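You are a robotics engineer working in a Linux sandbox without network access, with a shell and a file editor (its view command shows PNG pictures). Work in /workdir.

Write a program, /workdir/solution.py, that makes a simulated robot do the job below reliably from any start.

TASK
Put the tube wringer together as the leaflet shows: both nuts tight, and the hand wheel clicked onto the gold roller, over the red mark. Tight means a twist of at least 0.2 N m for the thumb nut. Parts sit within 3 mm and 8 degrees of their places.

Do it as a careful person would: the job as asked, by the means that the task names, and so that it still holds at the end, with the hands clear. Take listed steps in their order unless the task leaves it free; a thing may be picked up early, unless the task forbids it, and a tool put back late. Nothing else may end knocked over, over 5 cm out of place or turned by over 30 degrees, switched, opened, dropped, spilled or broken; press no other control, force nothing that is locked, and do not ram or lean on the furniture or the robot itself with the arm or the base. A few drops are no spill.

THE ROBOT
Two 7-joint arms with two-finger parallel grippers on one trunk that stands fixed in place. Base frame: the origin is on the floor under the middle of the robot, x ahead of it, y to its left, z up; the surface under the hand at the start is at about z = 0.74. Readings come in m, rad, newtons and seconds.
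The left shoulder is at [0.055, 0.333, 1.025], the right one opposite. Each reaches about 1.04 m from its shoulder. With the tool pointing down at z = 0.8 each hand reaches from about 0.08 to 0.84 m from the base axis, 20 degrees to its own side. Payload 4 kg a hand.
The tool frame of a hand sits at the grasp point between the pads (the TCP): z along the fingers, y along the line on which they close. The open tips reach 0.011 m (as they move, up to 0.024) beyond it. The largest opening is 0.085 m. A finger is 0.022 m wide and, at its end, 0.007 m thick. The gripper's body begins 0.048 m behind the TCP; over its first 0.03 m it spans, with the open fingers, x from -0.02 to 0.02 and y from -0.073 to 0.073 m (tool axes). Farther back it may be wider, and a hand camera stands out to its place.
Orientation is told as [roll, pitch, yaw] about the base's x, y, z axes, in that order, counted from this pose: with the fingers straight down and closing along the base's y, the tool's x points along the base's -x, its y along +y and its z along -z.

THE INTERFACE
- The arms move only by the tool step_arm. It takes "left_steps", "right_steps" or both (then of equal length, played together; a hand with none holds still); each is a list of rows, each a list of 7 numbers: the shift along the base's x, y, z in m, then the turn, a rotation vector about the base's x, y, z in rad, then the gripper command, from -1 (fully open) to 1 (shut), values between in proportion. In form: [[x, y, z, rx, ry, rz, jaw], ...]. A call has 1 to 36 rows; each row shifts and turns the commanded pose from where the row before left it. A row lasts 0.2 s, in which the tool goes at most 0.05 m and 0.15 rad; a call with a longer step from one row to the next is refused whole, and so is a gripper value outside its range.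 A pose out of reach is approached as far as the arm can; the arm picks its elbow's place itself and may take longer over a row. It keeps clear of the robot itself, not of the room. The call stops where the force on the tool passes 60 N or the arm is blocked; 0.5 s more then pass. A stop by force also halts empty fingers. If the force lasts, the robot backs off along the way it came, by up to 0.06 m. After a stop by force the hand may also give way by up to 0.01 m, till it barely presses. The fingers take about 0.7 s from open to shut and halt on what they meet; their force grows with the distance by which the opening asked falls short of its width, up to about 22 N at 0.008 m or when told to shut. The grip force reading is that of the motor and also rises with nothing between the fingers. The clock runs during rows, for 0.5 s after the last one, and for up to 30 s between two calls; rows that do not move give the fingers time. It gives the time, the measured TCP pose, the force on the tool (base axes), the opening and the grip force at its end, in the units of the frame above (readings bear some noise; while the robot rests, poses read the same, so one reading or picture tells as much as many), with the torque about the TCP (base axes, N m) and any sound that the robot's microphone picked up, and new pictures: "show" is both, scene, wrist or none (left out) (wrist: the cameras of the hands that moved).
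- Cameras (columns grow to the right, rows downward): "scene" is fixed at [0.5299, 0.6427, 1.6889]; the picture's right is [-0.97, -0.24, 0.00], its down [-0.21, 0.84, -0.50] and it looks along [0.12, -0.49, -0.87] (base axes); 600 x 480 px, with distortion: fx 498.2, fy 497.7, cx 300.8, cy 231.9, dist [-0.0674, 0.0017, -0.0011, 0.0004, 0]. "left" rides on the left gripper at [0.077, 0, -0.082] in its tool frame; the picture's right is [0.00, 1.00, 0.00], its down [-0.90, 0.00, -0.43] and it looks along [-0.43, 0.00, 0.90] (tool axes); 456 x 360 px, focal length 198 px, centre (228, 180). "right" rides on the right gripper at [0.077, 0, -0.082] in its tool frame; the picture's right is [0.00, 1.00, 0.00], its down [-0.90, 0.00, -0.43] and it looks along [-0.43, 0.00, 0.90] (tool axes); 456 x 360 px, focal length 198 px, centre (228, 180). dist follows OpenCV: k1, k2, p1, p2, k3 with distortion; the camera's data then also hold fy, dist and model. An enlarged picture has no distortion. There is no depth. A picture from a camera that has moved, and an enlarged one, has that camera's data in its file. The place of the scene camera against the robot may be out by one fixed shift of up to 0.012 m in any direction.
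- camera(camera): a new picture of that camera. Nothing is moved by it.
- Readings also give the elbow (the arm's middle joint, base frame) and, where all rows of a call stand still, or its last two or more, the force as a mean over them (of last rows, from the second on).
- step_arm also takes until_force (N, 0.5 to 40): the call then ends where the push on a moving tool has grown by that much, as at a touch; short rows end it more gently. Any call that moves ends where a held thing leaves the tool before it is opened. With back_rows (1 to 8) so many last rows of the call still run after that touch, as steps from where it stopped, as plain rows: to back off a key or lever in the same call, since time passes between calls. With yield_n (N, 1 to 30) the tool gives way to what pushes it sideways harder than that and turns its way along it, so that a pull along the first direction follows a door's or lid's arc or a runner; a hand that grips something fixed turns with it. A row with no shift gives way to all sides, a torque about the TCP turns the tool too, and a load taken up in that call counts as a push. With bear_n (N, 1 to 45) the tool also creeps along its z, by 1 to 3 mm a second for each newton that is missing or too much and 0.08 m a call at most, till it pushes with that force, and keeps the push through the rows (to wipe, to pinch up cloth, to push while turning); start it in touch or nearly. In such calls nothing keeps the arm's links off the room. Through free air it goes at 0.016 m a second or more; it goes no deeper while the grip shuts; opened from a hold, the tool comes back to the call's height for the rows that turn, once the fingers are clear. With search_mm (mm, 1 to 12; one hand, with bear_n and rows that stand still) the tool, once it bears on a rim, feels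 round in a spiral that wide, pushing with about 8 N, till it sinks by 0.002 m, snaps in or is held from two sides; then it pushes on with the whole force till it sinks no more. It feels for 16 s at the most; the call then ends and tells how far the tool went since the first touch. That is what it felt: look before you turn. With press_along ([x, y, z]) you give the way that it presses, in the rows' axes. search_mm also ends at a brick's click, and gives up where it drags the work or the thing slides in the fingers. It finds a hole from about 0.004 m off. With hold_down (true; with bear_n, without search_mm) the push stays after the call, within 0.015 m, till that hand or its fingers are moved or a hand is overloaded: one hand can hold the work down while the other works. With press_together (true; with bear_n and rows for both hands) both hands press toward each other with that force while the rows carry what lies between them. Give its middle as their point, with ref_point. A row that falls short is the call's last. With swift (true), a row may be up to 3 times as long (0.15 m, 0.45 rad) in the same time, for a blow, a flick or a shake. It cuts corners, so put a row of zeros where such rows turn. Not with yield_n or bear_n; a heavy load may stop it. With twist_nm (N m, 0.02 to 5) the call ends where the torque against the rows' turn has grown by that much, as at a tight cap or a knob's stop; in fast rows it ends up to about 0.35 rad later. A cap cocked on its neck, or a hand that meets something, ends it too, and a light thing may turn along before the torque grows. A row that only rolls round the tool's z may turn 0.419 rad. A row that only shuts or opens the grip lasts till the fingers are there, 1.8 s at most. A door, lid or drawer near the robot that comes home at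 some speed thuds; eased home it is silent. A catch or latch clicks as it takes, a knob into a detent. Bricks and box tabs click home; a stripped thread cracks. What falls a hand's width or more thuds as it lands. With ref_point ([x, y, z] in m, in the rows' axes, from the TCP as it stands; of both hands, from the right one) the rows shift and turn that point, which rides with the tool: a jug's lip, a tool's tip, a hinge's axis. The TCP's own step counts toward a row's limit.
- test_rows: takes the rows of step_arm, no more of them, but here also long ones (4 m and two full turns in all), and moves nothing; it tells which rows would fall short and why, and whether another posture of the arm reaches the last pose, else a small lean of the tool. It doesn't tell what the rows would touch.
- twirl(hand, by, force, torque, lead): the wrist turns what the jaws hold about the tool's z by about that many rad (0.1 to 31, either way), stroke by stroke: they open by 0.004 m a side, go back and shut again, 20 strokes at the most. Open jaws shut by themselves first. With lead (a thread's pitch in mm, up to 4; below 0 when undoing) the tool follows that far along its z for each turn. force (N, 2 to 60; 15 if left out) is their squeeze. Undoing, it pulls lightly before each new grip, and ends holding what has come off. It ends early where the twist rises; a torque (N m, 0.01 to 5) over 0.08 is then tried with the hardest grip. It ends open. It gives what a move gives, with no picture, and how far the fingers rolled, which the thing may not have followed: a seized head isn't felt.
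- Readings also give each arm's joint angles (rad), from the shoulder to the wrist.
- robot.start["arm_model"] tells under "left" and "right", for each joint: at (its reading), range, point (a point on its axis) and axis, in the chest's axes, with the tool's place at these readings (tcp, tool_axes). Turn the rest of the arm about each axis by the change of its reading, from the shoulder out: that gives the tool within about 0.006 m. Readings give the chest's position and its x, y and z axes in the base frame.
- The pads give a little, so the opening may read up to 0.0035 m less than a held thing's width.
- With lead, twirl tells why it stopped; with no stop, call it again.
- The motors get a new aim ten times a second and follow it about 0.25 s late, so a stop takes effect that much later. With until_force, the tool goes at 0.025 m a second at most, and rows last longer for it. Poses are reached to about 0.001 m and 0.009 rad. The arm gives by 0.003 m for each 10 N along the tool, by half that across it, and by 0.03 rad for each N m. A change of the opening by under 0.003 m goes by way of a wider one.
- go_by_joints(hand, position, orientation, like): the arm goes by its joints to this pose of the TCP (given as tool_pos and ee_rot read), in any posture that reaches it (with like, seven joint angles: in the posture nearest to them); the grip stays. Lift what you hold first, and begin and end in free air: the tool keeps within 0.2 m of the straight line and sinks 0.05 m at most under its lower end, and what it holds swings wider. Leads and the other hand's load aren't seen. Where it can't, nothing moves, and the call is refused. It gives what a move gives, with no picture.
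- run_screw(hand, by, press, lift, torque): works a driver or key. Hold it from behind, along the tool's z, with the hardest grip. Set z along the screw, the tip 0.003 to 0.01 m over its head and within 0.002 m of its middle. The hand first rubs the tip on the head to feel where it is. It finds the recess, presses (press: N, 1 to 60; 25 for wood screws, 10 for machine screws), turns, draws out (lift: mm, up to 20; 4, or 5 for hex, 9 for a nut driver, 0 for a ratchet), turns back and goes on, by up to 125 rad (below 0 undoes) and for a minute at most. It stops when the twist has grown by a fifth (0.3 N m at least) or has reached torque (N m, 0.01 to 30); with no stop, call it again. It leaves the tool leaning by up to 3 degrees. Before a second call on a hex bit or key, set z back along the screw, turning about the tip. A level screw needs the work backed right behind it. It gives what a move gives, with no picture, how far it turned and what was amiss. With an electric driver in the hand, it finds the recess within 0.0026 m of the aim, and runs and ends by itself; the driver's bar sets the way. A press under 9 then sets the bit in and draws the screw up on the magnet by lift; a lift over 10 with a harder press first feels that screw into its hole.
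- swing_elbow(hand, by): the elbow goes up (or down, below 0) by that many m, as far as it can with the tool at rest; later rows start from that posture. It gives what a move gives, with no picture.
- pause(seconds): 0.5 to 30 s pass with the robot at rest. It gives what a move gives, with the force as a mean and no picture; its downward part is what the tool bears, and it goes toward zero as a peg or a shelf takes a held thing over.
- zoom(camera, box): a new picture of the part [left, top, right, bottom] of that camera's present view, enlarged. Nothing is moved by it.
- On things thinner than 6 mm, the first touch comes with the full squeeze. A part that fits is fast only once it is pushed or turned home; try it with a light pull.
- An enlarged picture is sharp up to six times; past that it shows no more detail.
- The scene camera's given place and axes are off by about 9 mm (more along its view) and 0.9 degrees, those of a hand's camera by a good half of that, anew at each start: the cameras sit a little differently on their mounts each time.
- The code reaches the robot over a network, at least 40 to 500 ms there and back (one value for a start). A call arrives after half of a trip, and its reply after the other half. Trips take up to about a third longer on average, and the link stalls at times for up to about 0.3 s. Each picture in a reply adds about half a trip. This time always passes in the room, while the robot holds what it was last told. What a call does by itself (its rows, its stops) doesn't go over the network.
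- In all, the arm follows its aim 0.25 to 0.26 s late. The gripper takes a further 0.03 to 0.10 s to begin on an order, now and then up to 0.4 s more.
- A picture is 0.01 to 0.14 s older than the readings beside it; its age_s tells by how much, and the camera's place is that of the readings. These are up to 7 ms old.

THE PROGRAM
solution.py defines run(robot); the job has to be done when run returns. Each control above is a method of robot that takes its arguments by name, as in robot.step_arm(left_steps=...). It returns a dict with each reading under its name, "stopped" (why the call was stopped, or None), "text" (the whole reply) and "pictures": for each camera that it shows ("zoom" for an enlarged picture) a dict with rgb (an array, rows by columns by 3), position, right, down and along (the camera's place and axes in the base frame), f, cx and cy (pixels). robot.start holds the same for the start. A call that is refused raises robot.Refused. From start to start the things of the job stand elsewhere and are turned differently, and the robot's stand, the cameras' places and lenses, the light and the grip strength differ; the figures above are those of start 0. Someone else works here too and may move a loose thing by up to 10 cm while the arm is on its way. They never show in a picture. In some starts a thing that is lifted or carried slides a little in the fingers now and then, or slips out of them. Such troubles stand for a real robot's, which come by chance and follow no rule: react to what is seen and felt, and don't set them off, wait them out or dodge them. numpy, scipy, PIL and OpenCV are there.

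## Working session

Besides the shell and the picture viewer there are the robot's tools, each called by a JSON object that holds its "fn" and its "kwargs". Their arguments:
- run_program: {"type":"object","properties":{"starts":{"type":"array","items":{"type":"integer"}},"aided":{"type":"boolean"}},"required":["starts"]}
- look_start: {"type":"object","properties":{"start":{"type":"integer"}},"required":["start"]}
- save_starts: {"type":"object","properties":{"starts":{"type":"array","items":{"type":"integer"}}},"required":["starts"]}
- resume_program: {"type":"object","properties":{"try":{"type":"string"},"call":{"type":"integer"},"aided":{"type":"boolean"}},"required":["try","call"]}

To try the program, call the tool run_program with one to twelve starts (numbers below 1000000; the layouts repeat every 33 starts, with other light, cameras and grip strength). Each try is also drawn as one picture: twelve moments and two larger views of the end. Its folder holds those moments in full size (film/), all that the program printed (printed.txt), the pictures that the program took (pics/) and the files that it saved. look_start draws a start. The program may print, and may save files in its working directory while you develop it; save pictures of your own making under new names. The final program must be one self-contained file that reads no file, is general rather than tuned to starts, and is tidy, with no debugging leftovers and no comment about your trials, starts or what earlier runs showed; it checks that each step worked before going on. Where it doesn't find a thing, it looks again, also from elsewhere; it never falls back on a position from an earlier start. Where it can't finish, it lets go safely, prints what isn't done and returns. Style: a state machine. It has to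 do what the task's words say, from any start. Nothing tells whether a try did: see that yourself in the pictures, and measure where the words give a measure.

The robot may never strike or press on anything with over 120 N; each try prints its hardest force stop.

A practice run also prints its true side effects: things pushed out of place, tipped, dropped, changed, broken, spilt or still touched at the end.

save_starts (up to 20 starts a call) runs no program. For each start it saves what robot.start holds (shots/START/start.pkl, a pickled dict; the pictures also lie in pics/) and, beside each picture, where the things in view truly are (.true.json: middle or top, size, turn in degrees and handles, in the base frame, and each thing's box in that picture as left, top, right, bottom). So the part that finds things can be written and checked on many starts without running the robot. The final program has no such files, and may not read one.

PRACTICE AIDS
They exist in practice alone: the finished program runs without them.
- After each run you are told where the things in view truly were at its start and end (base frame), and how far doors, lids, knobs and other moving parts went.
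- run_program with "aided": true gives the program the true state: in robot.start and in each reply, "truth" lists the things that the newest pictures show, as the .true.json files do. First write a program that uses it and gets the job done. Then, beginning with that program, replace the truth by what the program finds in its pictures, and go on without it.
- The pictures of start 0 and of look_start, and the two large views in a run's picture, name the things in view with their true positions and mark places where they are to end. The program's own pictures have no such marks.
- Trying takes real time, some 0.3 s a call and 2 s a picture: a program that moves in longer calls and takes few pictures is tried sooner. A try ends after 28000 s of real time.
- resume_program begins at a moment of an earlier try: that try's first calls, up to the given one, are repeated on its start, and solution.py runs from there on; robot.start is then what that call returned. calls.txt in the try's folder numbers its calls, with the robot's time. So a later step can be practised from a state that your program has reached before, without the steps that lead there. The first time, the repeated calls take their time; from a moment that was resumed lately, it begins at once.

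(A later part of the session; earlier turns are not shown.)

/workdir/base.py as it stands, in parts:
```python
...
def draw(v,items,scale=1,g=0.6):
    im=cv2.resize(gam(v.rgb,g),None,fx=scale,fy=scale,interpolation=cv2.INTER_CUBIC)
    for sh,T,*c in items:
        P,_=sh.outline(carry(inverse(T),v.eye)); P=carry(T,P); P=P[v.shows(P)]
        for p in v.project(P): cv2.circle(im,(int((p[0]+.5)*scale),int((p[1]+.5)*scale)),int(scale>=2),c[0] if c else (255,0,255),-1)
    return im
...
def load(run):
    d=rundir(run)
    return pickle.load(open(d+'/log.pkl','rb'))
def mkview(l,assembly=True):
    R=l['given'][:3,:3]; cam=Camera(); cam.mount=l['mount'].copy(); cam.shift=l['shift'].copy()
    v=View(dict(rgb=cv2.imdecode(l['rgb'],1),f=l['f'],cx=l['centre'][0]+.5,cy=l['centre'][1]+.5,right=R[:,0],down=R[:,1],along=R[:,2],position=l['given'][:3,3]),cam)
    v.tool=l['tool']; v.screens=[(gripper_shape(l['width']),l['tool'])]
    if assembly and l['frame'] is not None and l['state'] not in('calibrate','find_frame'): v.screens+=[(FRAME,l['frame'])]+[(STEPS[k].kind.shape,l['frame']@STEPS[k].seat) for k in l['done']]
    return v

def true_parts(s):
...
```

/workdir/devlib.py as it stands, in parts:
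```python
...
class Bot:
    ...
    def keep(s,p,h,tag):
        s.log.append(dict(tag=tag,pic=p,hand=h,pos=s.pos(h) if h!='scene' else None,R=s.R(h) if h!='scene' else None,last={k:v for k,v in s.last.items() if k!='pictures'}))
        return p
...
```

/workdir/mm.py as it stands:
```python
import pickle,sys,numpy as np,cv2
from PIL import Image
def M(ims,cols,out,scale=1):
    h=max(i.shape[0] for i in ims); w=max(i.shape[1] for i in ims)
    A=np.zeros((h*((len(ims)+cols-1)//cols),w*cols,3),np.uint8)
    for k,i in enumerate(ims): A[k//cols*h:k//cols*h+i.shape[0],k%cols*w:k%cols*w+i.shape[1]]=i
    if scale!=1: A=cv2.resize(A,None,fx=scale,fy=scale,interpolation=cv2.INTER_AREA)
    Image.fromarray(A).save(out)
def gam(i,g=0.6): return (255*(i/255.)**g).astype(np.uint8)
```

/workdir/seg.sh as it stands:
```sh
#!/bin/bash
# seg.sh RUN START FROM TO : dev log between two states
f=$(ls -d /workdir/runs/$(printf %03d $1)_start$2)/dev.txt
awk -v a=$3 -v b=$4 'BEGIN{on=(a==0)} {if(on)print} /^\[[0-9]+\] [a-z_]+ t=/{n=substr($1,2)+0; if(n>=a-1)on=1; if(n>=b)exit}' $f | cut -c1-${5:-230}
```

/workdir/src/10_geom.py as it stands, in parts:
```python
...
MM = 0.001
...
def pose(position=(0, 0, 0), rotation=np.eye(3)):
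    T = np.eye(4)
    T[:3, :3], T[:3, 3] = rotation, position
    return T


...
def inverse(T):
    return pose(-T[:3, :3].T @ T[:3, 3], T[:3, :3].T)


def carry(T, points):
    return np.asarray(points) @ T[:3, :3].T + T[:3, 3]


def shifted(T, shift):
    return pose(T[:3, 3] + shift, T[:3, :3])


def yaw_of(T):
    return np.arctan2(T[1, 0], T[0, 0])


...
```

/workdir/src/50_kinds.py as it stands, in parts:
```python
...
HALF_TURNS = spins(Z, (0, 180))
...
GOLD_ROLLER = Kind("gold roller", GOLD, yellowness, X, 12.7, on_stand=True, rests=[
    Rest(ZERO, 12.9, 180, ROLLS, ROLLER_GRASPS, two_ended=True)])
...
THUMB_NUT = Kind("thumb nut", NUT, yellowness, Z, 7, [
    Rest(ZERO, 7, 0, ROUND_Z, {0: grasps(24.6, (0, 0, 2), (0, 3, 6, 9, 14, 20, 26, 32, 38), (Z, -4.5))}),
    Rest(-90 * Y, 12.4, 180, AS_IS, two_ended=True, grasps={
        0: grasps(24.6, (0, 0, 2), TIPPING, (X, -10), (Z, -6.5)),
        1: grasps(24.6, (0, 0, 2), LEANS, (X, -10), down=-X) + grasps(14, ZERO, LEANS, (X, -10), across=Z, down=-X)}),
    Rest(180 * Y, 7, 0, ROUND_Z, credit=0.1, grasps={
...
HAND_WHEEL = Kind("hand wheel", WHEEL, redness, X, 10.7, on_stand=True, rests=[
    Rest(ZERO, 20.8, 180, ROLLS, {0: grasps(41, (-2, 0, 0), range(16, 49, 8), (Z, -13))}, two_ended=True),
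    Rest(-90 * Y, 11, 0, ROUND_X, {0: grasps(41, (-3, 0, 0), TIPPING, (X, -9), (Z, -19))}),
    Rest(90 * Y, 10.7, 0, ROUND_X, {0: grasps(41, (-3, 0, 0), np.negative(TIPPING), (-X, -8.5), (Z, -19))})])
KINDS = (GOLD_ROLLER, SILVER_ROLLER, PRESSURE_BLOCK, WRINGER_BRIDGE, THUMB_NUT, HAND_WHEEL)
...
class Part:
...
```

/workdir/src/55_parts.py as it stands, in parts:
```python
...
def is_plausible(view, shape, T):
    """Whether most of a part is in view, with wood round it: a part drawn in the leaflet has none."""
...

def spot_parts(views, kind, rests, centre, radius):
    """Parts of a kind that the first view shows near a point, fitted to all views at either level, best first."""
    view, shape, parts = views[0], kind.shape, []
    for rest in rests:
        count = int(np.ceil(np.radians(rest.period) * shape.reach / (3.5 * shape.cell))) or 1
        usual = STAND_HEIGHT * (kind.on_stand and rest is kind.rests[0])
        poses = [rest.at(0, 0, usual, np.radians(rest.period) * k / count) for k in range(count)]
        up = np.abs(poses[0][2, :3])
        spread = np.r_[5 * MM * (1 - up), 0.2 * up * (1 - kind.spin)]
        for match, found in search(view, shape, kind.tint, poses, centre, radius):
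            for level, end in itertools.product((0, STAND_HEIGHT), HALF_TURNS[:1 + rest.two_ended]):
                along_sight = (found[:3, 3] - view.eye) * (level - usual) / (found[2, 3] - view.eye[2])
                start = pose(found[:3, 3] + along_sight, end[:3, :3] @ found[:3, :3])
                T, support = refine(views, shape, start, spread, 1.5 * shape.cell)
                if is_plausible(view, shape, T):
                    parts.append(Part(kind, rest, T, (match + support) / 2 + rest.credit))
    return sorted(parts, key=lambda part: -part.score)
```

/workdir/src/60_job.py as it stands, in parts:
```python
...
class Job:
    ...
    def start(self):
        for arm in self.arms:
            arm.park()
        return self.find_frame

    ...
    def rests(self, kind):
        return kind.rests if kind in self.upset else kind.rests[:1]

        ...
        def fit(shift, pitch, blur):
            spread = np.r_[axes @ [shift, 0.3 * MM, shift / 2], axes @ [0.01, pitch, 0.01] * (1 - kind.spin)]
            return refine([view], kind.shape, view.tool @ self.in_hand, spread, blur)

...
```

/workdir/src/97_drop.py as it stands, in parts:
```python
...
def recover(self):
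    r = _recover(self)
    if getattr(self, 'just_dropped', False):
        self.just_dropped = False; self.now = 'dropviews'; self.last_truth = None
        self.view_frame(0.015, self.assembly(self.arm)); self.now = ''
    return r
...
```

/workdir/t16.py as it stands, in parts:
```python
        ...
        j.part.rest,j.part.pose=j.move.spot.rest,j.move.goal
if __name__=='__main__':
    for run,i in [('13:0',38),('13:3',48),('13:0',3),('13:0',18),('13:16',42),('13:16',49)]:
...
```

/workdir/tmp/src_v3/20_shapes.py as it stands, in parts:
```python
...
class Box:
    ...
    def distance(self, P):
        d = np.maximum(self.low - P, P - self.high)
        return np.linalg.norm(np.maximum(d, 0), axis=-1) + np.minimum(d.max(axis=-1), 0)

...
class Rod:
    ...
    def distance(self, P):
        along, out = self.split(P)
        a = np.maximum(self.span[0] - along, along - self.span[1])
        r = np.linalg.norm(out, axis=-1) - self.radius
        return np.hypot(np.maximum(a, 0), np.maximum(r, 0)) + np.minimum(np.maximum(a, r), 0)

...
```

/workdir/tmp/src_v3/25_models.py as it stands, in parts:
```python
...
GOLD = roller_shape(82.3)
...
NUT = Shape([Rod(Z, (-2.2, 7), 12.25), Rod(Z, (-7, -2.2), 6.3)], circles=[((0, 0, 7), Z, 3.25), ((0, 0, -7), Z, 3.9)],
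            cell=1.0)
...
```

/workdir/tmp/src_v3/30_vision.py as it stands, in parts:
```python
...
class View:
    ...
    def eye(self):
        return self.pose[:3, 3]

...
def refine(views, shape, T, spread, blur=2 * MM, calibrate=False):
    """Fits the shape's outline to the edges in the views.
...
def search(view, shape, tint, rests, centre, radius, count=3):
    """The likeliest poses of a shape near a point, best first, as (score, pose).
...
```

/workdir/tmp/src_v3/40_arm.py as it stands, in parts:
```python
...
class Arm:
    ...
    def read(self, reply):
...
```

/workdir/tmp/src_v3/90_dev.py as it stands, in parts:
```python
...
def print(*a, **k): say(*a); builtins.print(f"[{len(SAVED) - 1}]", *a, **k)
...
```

```bash
cd /workdir && ./seg.sh 14 7 97 116 300 | grep -v "fit#\|recover\|^     >"
```

```text
    view#154 true [([0.64, 0.093, 0.752], 160.0), ([0.776, 0.163, 0.747], -7.0)]
[97] survey t=1835 cpu=42.1 thumb nut/0 0.97 (0.7766,0.1631,0.7470,-0.0); hand wheel/0 0.80 (0.7682,-0.2071,0.7688,-91.8); thumb nut/1 0.65 (0.5753,-0.0514,0.7604,-169.4)
[98] choose t=1835 cpu=2.5 thumb nut/0 0.97 (0.7766,0.1631,0.7470,-0.0) left cost 1.17 lean 3/3 spot None
    spot#165 0 0.93 (0.7756,0.1634,0.7470,0.0); 0 0.79 (0.7754,0.1606,0.7550,0.0); 2 0.73 (0.7761,0.1621,0.7550,180.0); 2 0.66 (0.7755,0.1652,0.7470,-180.0)
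[99] approach t=1852 cpu=3.1 
    feel [-2.3   0.5  28.33] -> [-1.    0.3  -1.57] F [-0.3  0.4 -0.5]
    feel [-135.8  178.1 -105.5] -> [-136.8  178.   -85.1] F [-0.4 -0.1 -1.3]
[100] pick t=1866 cpu=0.1 w 0.025 q [ 0.13  1.35 -0.57  0.35  0.53  1.44  0.56]
[101] carry_over t=1869 cpu=0.0 w 0.025 q [ 0.2   0.93 -0.7   1.09  0.55  1.25  0.21]
    view#166 true [([0.64, 0.093, 0.752], 160.0), ([0.598, 0.024, 0.871], -18.0)]
    feel [ 0.07 -0.27 12.6 ] -> [ 0.36 -0.27  7.1 ] F [-0.3  0.9 -0.4]
[102] insert t=1874 cpu=0.2 
[103] tighten t=1876 cpu=0.0 
[104] choose t=1886 cpu=5.8 thumb nut/1 0.65 (0.5753,-0.0514,0.7604,-169.4) right cost 2.46 lean 50/40 spot thumb nut/0 1.00 (0.5063,-0.0750,0.7470,-89.8)
    view#167 true [([0.64, 0.093, 0.752], 160.0), ([0.597, 0.026, 0.859], -21.0)]
    spot#168 1 0.49 (0.5744,-0.0521,0.7604,-169.8); 1 0.47 (0.5718,-0.0527,0.7604,12.7); 1 0.45 (0.5764,-0.0512,0.7524,-165.1); 1 0.42 (0.5748,-0.0526,0.7524,16.0)
[105] approach t=1893 cpu=4.7 
Trouble: the thumb nut is not where it was seen
[107] survey t=1951 cpu=33.7 hand wheel/0 0.74 (0.7678,-0.2069,0.7688,-92.2); thumb nut/1 0.71 (0.6419,0.0986,0.7524,-110.9)
[108] choose t=1966 cpu=2.7 thumb nut/1 0.71 (0.6419,0.0986,0.7524,-110.9) left cost 1.17 lean 0/0 spot thumb nut/1 1.00 (0.7157,0.1256,0.7524,-179.8)
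    spot#176 1 0.51 (0.6420,0.0986,0.7524,-110.2); 1 0.50 (0.6414,0.0988,0.7604,68.2); 1 0.47 (0.6419,0.1020,0.7604,-104.7); 1 0.47 (0.6405,0.0977,0.7524,63.4)
[109] approach t=1972 cpu=4.5 
Trouble: the thumb nut is not where it was seen
[111] survey t=2034 cpu=39.3 hand wheel/0 0.76 (0.7688,-0.2076,0.7688,-90.6); thumb nut/2 0.52 (0.6424,0.0913,0.7470,-180.0)
[112] choose t=2034 cpu=3.2 thumb nut/2 0.52 (0.6424,0.0913,0.7470,-180.0) left cost 3.23 lean 58/32 spot thumb nut/1 1.00 (0.6156,0.1753,0.7524,-134.8)
    spot#184 0 0.53 (0.6431,0.1015,0.7550,-0.0); 1 0.52 (0.6421,0.0989,0.7524,-111.4); 0 0.51 (0.6417,0.0967,0.7470,0.0); 2 0.50 (0.6412,0.0960,0.7550,-180.0)
[113] approach t=2051 cpu=3.7 
[114] choose t=2051 cpu=2.6 thumb nut/1 0.52 (0.6421,0.0989,0.7524,-111.4) left cost 0.94 lean 0/0 spot thumb nut/1 1.00 (0.7157,0.1256,0.7524,90.2)
    spot#186 1 0.49 (0.6425,0.0977,0.7524,-109.7); 1 0.48 (0.6427,0.1008,0.7604,-110.3); 1 0.48 (0.6415,0.0983,0.7604,65.2); 2 0.47 (0.6406,0.0949,0.7550,-180.0)
[115] approach t=2066 cpu=4.1 
Trouble: the thumb nut is not where it was seen
```

```bash
cd /workdir && cat > t18.py <<'E'
from base import *
L=load('14:7'); ims=[]
for a,b in [(176,175),(184,183),(186,185)]:
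    vs=[mkview(L[a]),mkview(L[b])]
    ps=spot_parts(vs,THUMB_NUT,THUMB_NUT.rests[1:2],np.array([.642,.0986,.75]),.025); p=ps[0]
    T,s=refine(vs,NUT,p.pose,(.004,.004,.004,.25,.25,0),3*MM)
    print(p.score,refine(vs,NUT,p.pose,np.zeros(6),.3*MM)[1],s,T[:3,3],T[:3,2])
    for v in vs: ims+= [draw(v,[(NUT,p.pose),(NUT,T,(0,255,255))],1)]
M(ims,4,'tmp/a.png')
E
python3 t18.py; grep -n "" runs/014_start7/calls.txt | awk -F'[ :]+' '1' | sed -n '1,3p' | cut -c1-200; grep -E " (77|78)[0-9]\.[0-9]" runs/014_start7/calls.txt | cut -c1-260
```

```text
0.5112672011273276 0.29347836583461084 0.30837711201139 [0.6419 0.0988 0.7529] [-0.347  -0.9376  0.0209]
0.5264474803763325 0.339693373324112 0.37257771337939843 [0.6419 0.0985 0.7515] [-0.3486 -0.9373  0.0055]
0.5502609939719747 0.40614757440645544 0.41592308127143457 [0.6405 0.0941 0.7539] [ 0.3641  0.9314 -0.0037]
1:1 7.2 s go_by_joints
2:2 14.3 s go_by_joints
3:3 14.4 s camera
253 776.8 s step_arm
254 776.9 s zoom
255 788.9 s step_arm
256 789.7 s step_arm
```

View /workdir/tmp/a.png

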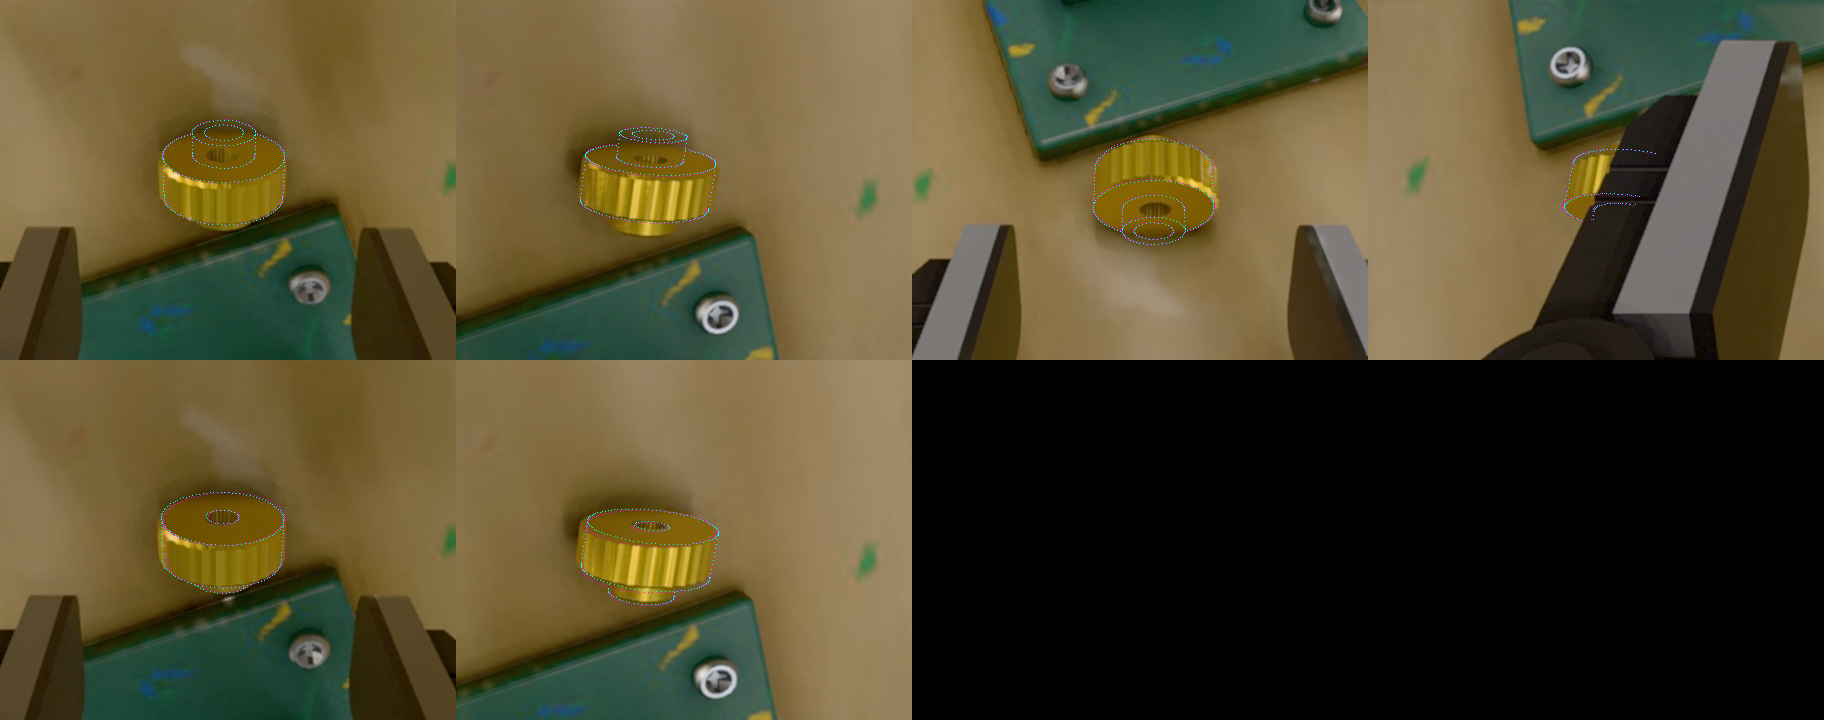

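```bash
cd /workdir && python3 - <<'E'
p='src/55_parts.py'; s=open(p).read()
a=s.index('def spot_parts(')
s=s[:a]+'''def reversed_ends(shape, T):
    """The pose turned by half a turn about the vertical through the middle of the coloured solid."""
    middle = carry(T, shape.coloured.mean(axis=0))
    return pose(middle, HALF_TURNS[1][:3, :3]) @ shifted(T, -middle)


def fit_part(views, kind, rest, start, askew):
    """The pose and its support for a part that lies level or, where that fits clearly better, askew."""
    up, tilts = np.abs(start[2, :3]), 1 - kind.spin
    fits = [refine(views, kind.shape, start, np.r_[5 * MM * (1 - up), 0.2 * up * tilts], 1.5 * kind.shape.cell)]
    if askew:
        T, support = refine(views, kind.shape, start, np.r_[[5 * MM] * 3, 0.2 * tilts], 4 * MM)
        fits.append((T, support - 0.05))
    return max(fits, key=lambda fit: fit[1])


def spot_parts(views, kind, rests, centre, radius, layers, askew=False):
    """Parts of a kind that the first view shows near a point, fitted to all views, best first.

    layers: groups of heights above the table on which a part may lie; each is searched at its first.
    """
    view, shape, found, parts = views[0], kind.shape, [], []
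    for rest, levels in itertools.product(rests, layers):
        count = int(np.ceil(np.radians(rest.period) * shape.reach / (3.5 * shape.cell))) or 1
        poses = [rest.at(0, 0, levels[0], np.radians(rest.period) * k / count) for k in range(count)]
        found += [(match, T, rest, levels) for match, T in search(view, shape, kind.tint, poses, centre, radius)]
    for match, T, rest, levels in sorted(found, key=lambda entry: -entry[0])[:10]:
        for level, end in itertools.product(levels, (T, reversed_ends(shape, T))[:1 + rest.two_ended]):
            along_sight = (T[:3, 3] - view.eye) * (level - levels[0]) / (T[2, 3] - view.eye[2])
            fitted, support = fit_part(views, kind, rest, shifted(end, along_sight), askew)
            if is_plausible(view, shape, fitted):
                parts.append(Part(kind, rest, fitted, (match + support) / 2 + rest.credit))
    return sorted(parts, key=lambda part: -part.score)
'''
s=s.replace("def fit_part(views, kind, rest, start, askew):","def fit_part(views, kind, start, askew):").replace("fit_part(views, kind, rest, shifted","fit_part(views, kind, shifted")
open(p,'w').write(s)
E
cat > t19.py <<'E'
from base import *
import os, multiprocessing as mp
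cv2.setNumThreads(1)
exec(os.environ.get('PATCH',''))
CASES=[('14:0',13,'gold',(63,0,93)),('14:2',34,'silver',(0,0,61)),('14:3',32,'silver',(0,0,75)),('14:5',13,'gold',(11,0,35)),('14:6',13,'gold',(12,0,35)),('14:16',13,'gold',(11,0,35)),
('14:4',149,'nut',(-33,-18,113)),('14:7',62,'block',(30,-40,15)),('14:2',17,'gold',(-14,-72,17)),('14:7',154,'nut',(-118,24,12)),
('14:1',32,'silver',None),('14:4',28,'silver',None),('14:4',43,'block',None),('14:1',47,'block',None),('14:7',44,'block',None),('14:4',134,'bridge',None),('14:7',104,'bridge',None),('14:4',214,'wheel',None),('14:12',13,'gold',None),('14:8',13,'gold',None)]
def one(c):
    run,i,name,at=c; L=load(run); kind=[k for k in KINDS if name in k.name][0]; F=L[i]['frame']; t=time.time()
    vs=[mkview(l) for l in L[i:i+4] if l['state']=='dropviews']; parts=[]
    layers=[(h,h-7*MM,h+7*MM) for h in np.arange(8,120,20)*MM]
    for k in (0,len(vs)//2):
        parts+=spot_parts(vs[k:]+vs[:k],kind,kind.rests,F[:3,3],0.12,layers,True)
    asm=vs[0].screens[1:]; keep=[]
    for p in sorted(parts,key=lambda p:-p.score):
        depth=min(sh.distance(carry(inverse(T)@p.pose,kind.shape.corners)).min() for sh,T in asm)
        twin=min(np.linalg.norm((T-p.pose)[:3,3]) for sh,T in asm)
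        if depth>-2.5*MM and twin>8*MM and all(np.linalg.norm((p.pose-o.pose)[:3,3])>0.012 for o in keep): keep.append(p)
    out=f'{run} {name} true {at} {time.time()-t:.0f}s: '+' | '.join('%.2f r%d %s x%s'%(p.score,kind.rests.index(p.rest),np.round(carry(inverse(F),p.pose[:3,3])*1000).astype(int),np.round(F[:3,:3].T@p.pose[:3,0],2)) for p in keep[:2])
    return out,draw(vs[0],[(kind.shape,p.pose,c) for p,c in zip(keep[:2],[(255,0,255),(0,255,255)])],1)
if __name__=='__main__':
    with mp.Pool(2) as P: R=P.map(one,CASES,1)
    for o,_ in R: print(o)
    M([cv2.resize(i,None,fx=.8,fy=.8,interpolation=cv2.INTER_AREA) for _,i in R],5,'tmp/a.png')
E
export OMP_NUM_THREADS=1 OPENBLAS_NUM_THREADS=1; time python3 t19.py
```

```text
Still running in the background as job /tmp/bash_jobs.1000/dc416ca6a57e (pid 4778).
```

View /workdir/tmp/a.png

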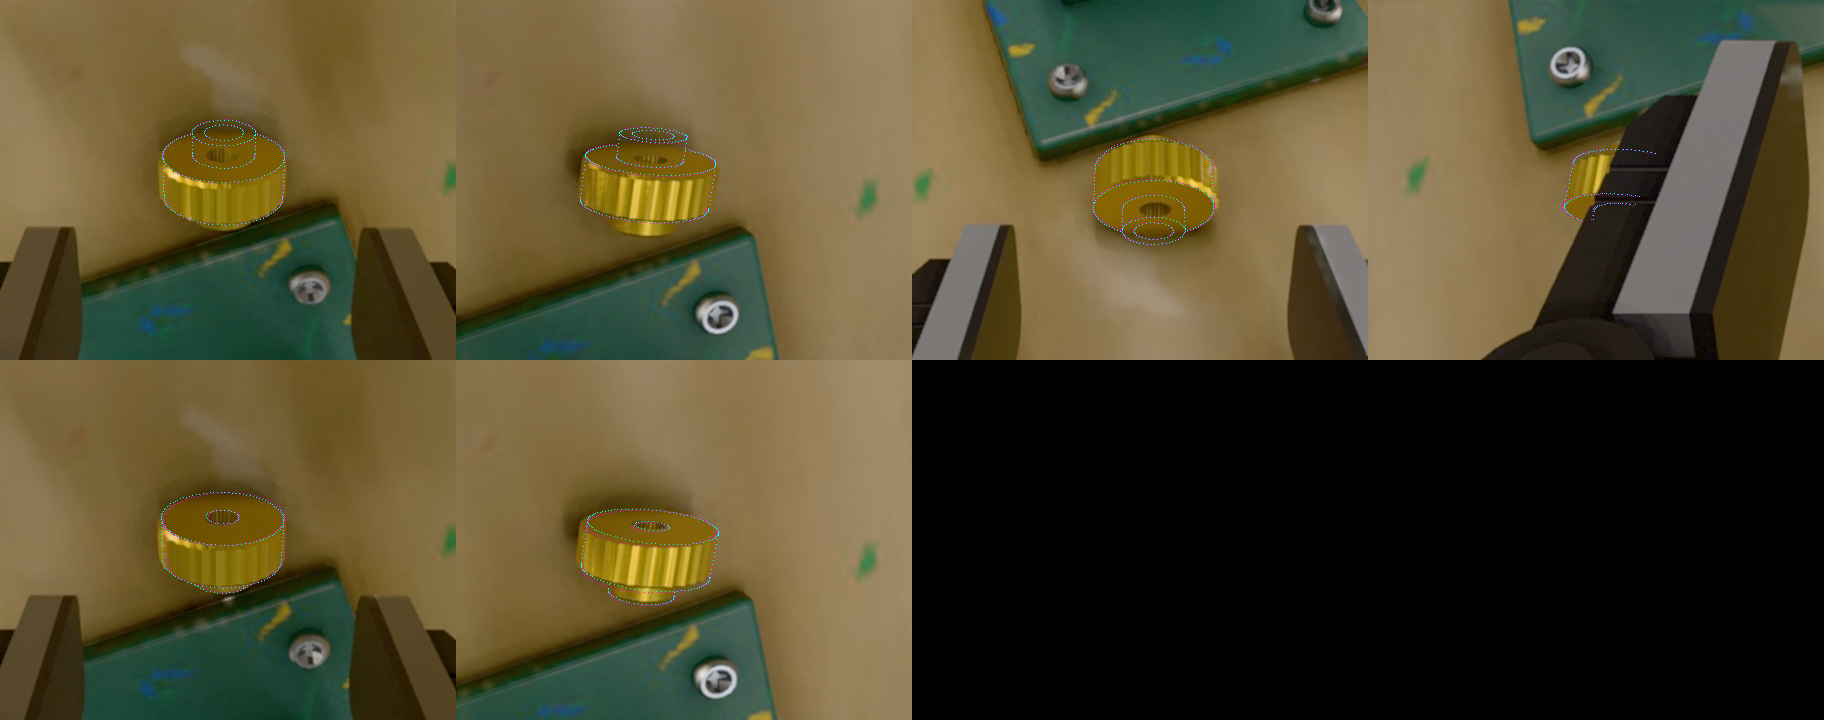

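```bash
cat /tmp/bash_jobs.1000/dc416ca6a57e/stdout /tmp/bash_jobs.1000/dc416ca6a57e/stderr
```

```text
14:0 gold true (63, 0, 93) 102s: 0.81 r0 [52 -2 93] x[ 0.98  0.17 -0.06] | 0.57 r0 [54  1 73] x[0.97 0.15 0.18]
14:2 silver true (0, 0, 61) 43s: 0.62 r0 [-1  9 81] x[-1.    0.01 -0.  ] | 0.59 r0 [-1 13 61] x[-1. -0. -0.]
14:3 silver true (0, 0, 75) 43s: 0.65 r0 [-1  1 70] x[-0.95  0.04  0.31] | 0.62 r0 [ 2  5 94] x[-1.    0.01  0.  ]
14:5 gold true (11, 0, 35) 101s: 0.74 r0 [ 0  1 34] x[ 1.   -0.01 -0.  ] | 0.63 r0 [-3  4 54] x[ 1.   -0.01 -0.  ]
14:6 gold true (12, 0, 35) 97s: 0.80 r0 [ 0  0 34] x[ 1.   -0.01  0.  ] | 0.65 r0 [ 0  3 21] x[-1.   -0.01 -0.  ]
14:16 gold true (11, 0, 35) 96s: 0.75 r0 [ 0 -1 34] x[1.   0.01 0.  ] | 0.61 r0 [ 1  2 54] x[-1.    0.01 -0.  ]
14:4 nut true (-33, -18, 113) 91s: 0.98 r0 [-33 -18 113] x[0.   1.   0.02] | 0.62 r1 [-32 -17 127] x[0. 0. 1.]
14:7 block true (30, -40, 15) 56s: 0.81 r1 [ 29 -41  15] x[-0.  0.  1.] | 0.63 r1 [ 54 -36  15] x[-0.  0.  1.]
14:2 gold true (-14, -72, 17) 94s: 0.74 r0 [ -7 -63  17] x[-0.6  -0.79 -0.11] | 0.55 r0 [-14 -59  30] x[-0.62 -0.78  0.01]
14:7 nut true (-118, 24, 12) 95s: 0.60 r1 [-123   25   13] x[-0.  0.  1.] | 0.54 r1 [  3 -19 124] x[ 0.   -0.09  1.  ]
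14:1 silver true None 43s: 0.52 r0 [ 2 32 81] x[-1. -0.  0.] | 0.48 r0 [  1  29 101] x[-0.99  0.1   0.  ]
14:4 silver true None 44s: 0.56 r0 [ 0 15 61] x[-1.   -0.01  0.  ] | 0.54 r0 [ -1 -32  83] x[-1.    0.   -0.02]
14:4 block true None 46s: 0.55 r0 [ 74 -38  30] x[-1.    0.02  0.  ] | 0.51 r0 [-42  -4 130] x[-0.  1. -0.]
14:1 block true None 44s: 0.81 r0 [79 75 16] x[-0.18  0.98 -0.  ] | 0.63 r0 [66 73 50] x[-0.17  0.99 -0.  ]
14:7 block true None 45s: 0.89 r0 [ 53 -88  13] x[-0.8   0.6  -0.02] | 0.67 r0 [ 52 -84  43] x[-0.73  0.69 -0.  ]
14:4 bridge true None 62s: 0.62 r0 [-14 -23 101] x[-1.   -0.01  0.  ] | 0.59 r0 [ 15  17 101] x[-1.    0.01  0.  ]
14:7 bridge true None 61s: 0.69 r0 [-16 109  15] x[-0.97  0.26 -0.  ] | 0.57 r0 [ 21  14 115] x[-1.  0. -0.]
14:4 wheel true None 76s: 0.80 r0 [136 -94  20] x[1.   0.09 0.01] | 0.59 r0 [118 -75  49] x[0.97 0.24 0.04]
14:12 gold true None 106s: 0.36 r0 [ 5 31 94] x[ 1.    0.06 -0.  ] | 0.35 r0 [ 10  28 108] x[-1.   -0.09  0.  ]
14:8 gold true None 94s: 0.52 r0 [185   0  46] x[-0.85 -0.52 -0.  ] | 0.50 r0 [159 -13  94] x[ 0.89  0.46 -0.  ]

real	12m31.042s
user	23m39.094s
sys	0m3.141s
```

View /workdir/tmp/a.png

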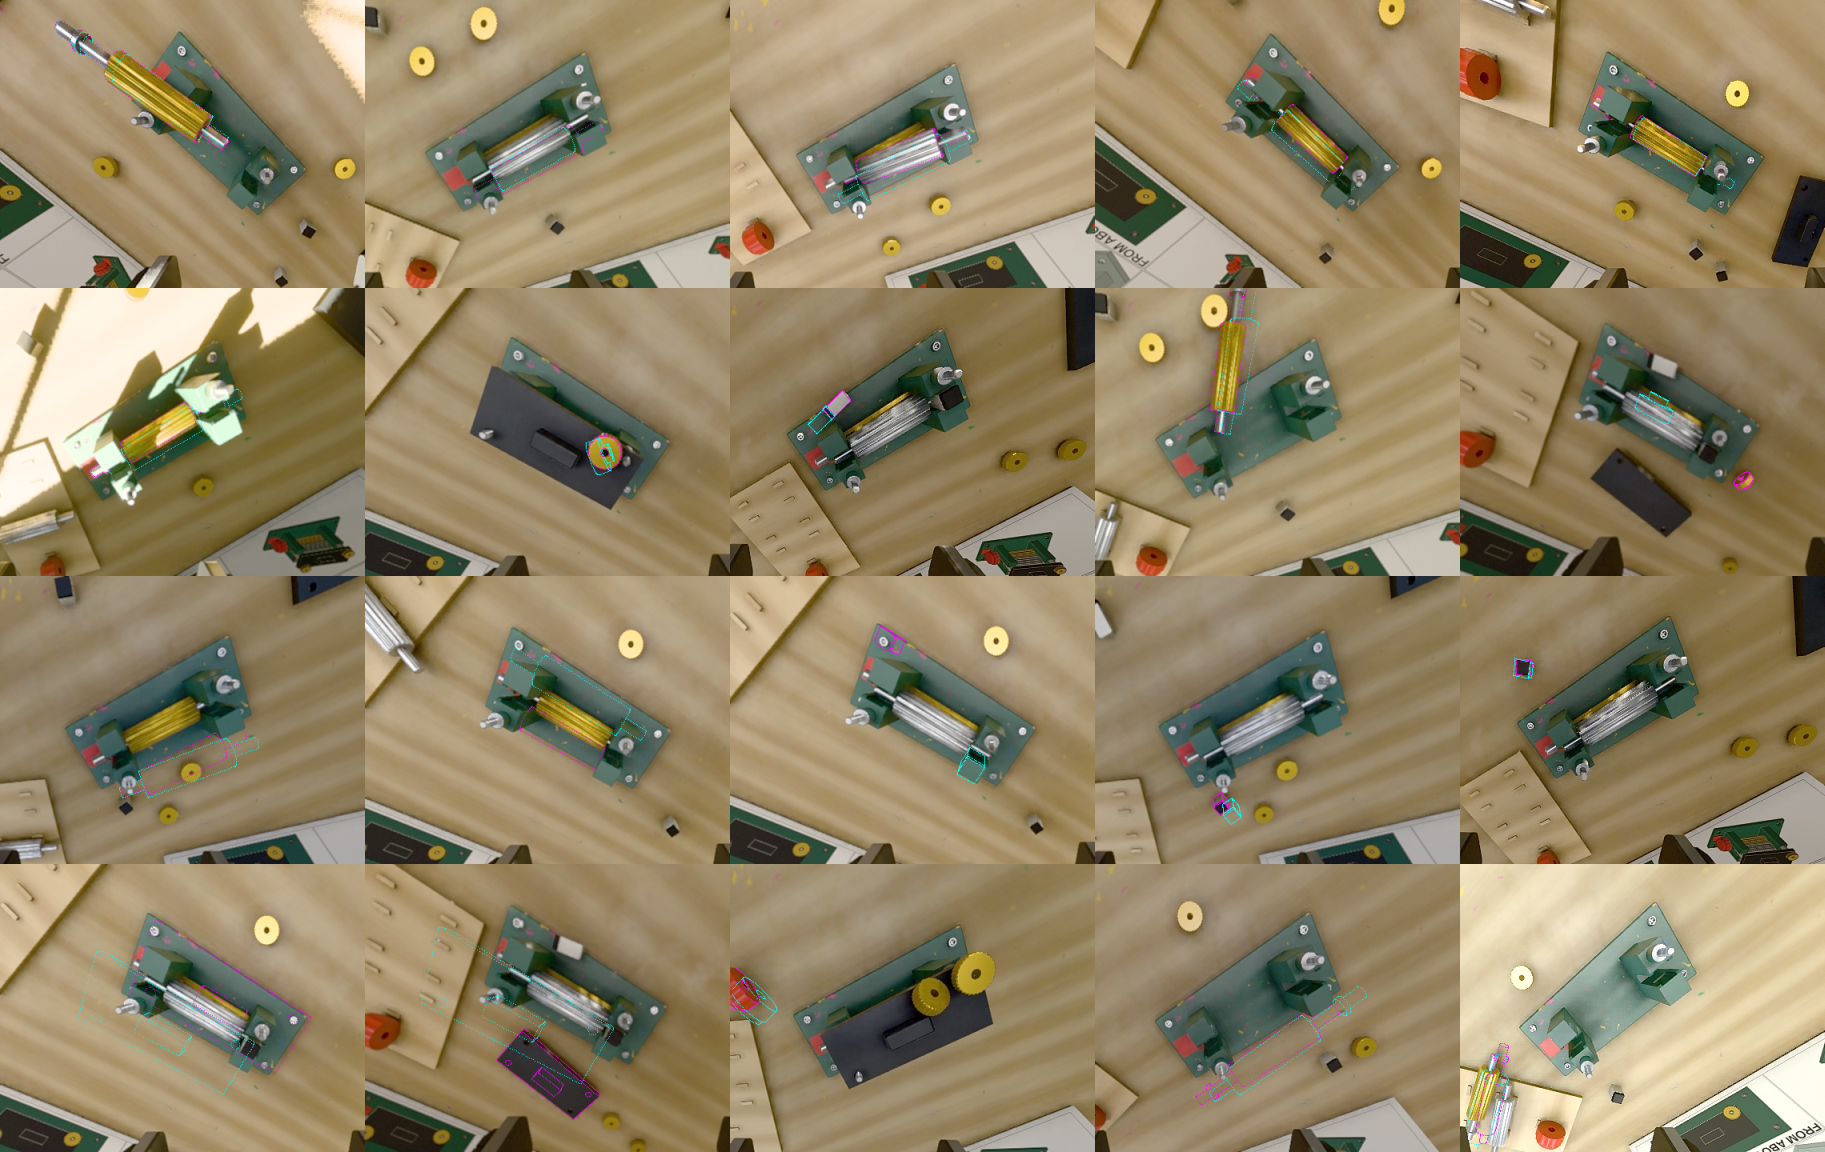

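```bash
cd /workdir && cat > t20.py <<'E'
from base import *
cv2.setNumThreads(1)
for d in sorted(glob.glob('runs/01[034]_start*')):
    L=pickle.load(open(d+'/log.pkl','rb')); out=[]
    for n,l in enumerate(L):
        for name,kind in (('GOLD',GOLD_ROLLER),('WHEEL',HAND_WHEEL)):
            f=[f for f in l['fits'] if f[0]==name]
            if not f: continue
            if l['state']=='insert':
                v=mkview(l,False); T=f[0][2]; sp=np.r_[.0008,.0003,.0004,0,.015,.01]
                a=refine([v],kind.shape,T,sp,1.5*MM)[1]; b=refine([v],kind.shape,reversed_ends(kind.shape,T),sp,1.5*MM)[1]
                out.append('%s hand %.2f/%.2f%s'%(name[0],a,b,'+' if (inverse(v.tool)@T)[0,0]>0 else '-'))
            elif l['state']=='approach' and L[n-1]['state']=='approach' and (n+1==len(L) or L[n+1]['state']!='approach'):
                vs=[mkview(l),mkview(L[n-1])]; T=max(f,key=lambda f:f[3])[2]
                if abs(T[2,0])>.5: continue
                a=fit_part(vs,kind,T,False)[1]; b=fit_part(vs,kind,reversed_ends(kind.shape,T),False)[1]
                out.append('%s near %.2f/%.2f'%(name[0],a,b))
    print(d[5:],' | '.join(out[:6]))
E
export OMP_NUM_THREADS=1 OPENBLAS_NUM_THREADS=1; time python3 t20.py
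```

```text
010_start0 G near 0.75/0.65 | G hand 0.74/0.65+
010_start10 G near 0.72/0.60 | G hand 0.72/0.60+ | W near 0.50/0.43 | W hand 0.59/0.44+
010_start12 G near 0.75/0.66 | G hand 0.65/0.55- | W near 0.69/0.56 | W hand 0.70/0.40-
010_start13 G near 0.78/0.60 | G hand 0.69/0.55+ | W near 0.56/0.47 | W hand 0.61/0.44+
010_start16 G near 0.57/0.47 | G hand 0.61/0.53-
010_start2 G near 0.75/0.67 | G hand 0.64/0.56- | W near 0.51/0.37 | W hand 0.57/0.35+
010_start3 G near 0.73/0.57 | G hand 0.73/0.60+ | W near 0.52/0.42 | W hand 0.69/0.43-
010_start4 G near 0.68/0.53 | G hand 0.68/0.47+
010_start5 G near 0.74/0.58 | G hand 0.67/0.50+ | W near 0.75/0.58 | W hand 0.75/0.39-
010_start6 G near 0.56/0.59 | G hand 0.76/0.64+
010_start7 G near 0.74/0.62 | G hand 0.71/0.60- | W near 0.64/0.50 | W hand 0.69/0.44-
010_start8 G near 0.78/0.61 | G hand 0.75/0.58+ | W near 0.61/0.50 | W hand 0.66/0.44+ | W hand 0.65/0.48+
013_start0 G near 0.74/0.64 | G hand 0.73/0.61+
013_start1 G near 0.73/0.62 | G hand 0.73/0.57+ | W near 0.64/0.41 | W hand 0.67/0.39-
013_start16 G near 0.56/0.47 | G hand 0.64/0.53- | W near 0.48/0.31 | W hand 0.58/0.39-
013_start3 G near 0.78/0.60 | G hand 0.69/0.58+ | W near 0.64/0.41 | W hand 0.65/0.44-
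013_start4 G near 0.67/0.44 | G hand 0.67/0.46+ | W near 0.75/0.45 | W hand 0.50/0.35-
013_start6 G near 0.52/0.60 | G hand 0.76/0.60+ | W near 0.66/0.43 | W hand 0.45/0.36-
014_start0 G near 0.76/0.66
014_start1 G near 0.75/0.60 | G near 0.69/0.58 | G hand 0.70/0.62-
014_start10 G near 0.70/0.56 | G near 0.69/0.62
014_start12 G near 0.76/0.68
014_start16 G near 0.56/0.47 | G near 0.52/0.40 | G near 0.54/0.49
014_start2 G near 0.75/0.65 | G near 0.47/0.44 | G hand 0.42/0.40+
014_start3 G near 0.77/0.60 | G near 0.60/0.54 | G hand 0.64/0.57-
014_start4 G near 0.68/0.54 | G near 0.75/0.63 | G hand 0.68/0.61- | W near 0.54/0.42 | W near 0.61/0.38 | W hand 0.66/0.32-
014_start5 G near 0.75/0.57 | G near 0.59/0.45 | G near 0.59/0.49
014_start6 G near 0.51/0.58 | G near 0.47/0.43 | G near 0.51/0.40
014_start7 G near 0.74/0.63 | G near 0.75/0.66 | G hand 0.72/0.57+ | W near 0.49/0.38 | W near 0.63/0.41 | W hand 0.61/0.36-
014_start8 G near 0.83/0.64
real	0m41.126s
user	0m39.065s
sys	0m0.775s
```

```bash
cd /workdir && cat > t21.py <<'E'
from base import *
L=load('13:6'); n=[i for i,l in enumerate(L) if l['state']=='approach'][1]
vs=[mkview(L[n]),mkview(L[n-1])]; ims=[]
for f in L[n]['fits']: print(f[3],f[2][:3,3],np.degrees(yaw_of(f[2])))
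T=max(L[n]['fits'],key=lambda f:f[3])[2]
A,a=fit_part(vs,GOLD_ROLLER,T,False); B,b=fit_part(vs,GOLD_ROLLER,reversed_ends(GOLD,T),False)
print(a,A[:3,3],b,B[:3,3],[t.pose[:3,3] for t in true_parts(6) if t.kind is GOLD_ROLLER])
for v in vs: ims+=[draw(v,[(GOLD,A)],2),draw(v,[(GOLD,B,(0,255,255))],2)]
M(ims,2,'tmp/a.png')
E
python3 t21.py
```

```text
0.45651484091741756 [ 0.4709 -0.1984  0.7609] 99.72771088952926
0.5179882129083986 [ 0.4707 -0.1982  0.7609] -79.98279183755497
0.46475987533385793 [ 0.4709 -0.198   0.7529] 102.71464676349726
0.4632630903091253 [ 0.4706 -0.1937  0.7529] -80.20468787692874
0.5198384937148836 [ 0.4707 -0.1982  0.7609] 0.6027401743720185 [ 0.4719 -0.1983  0.7609] [array([ 0.4716, -0.1973,  0.761 ])]
```

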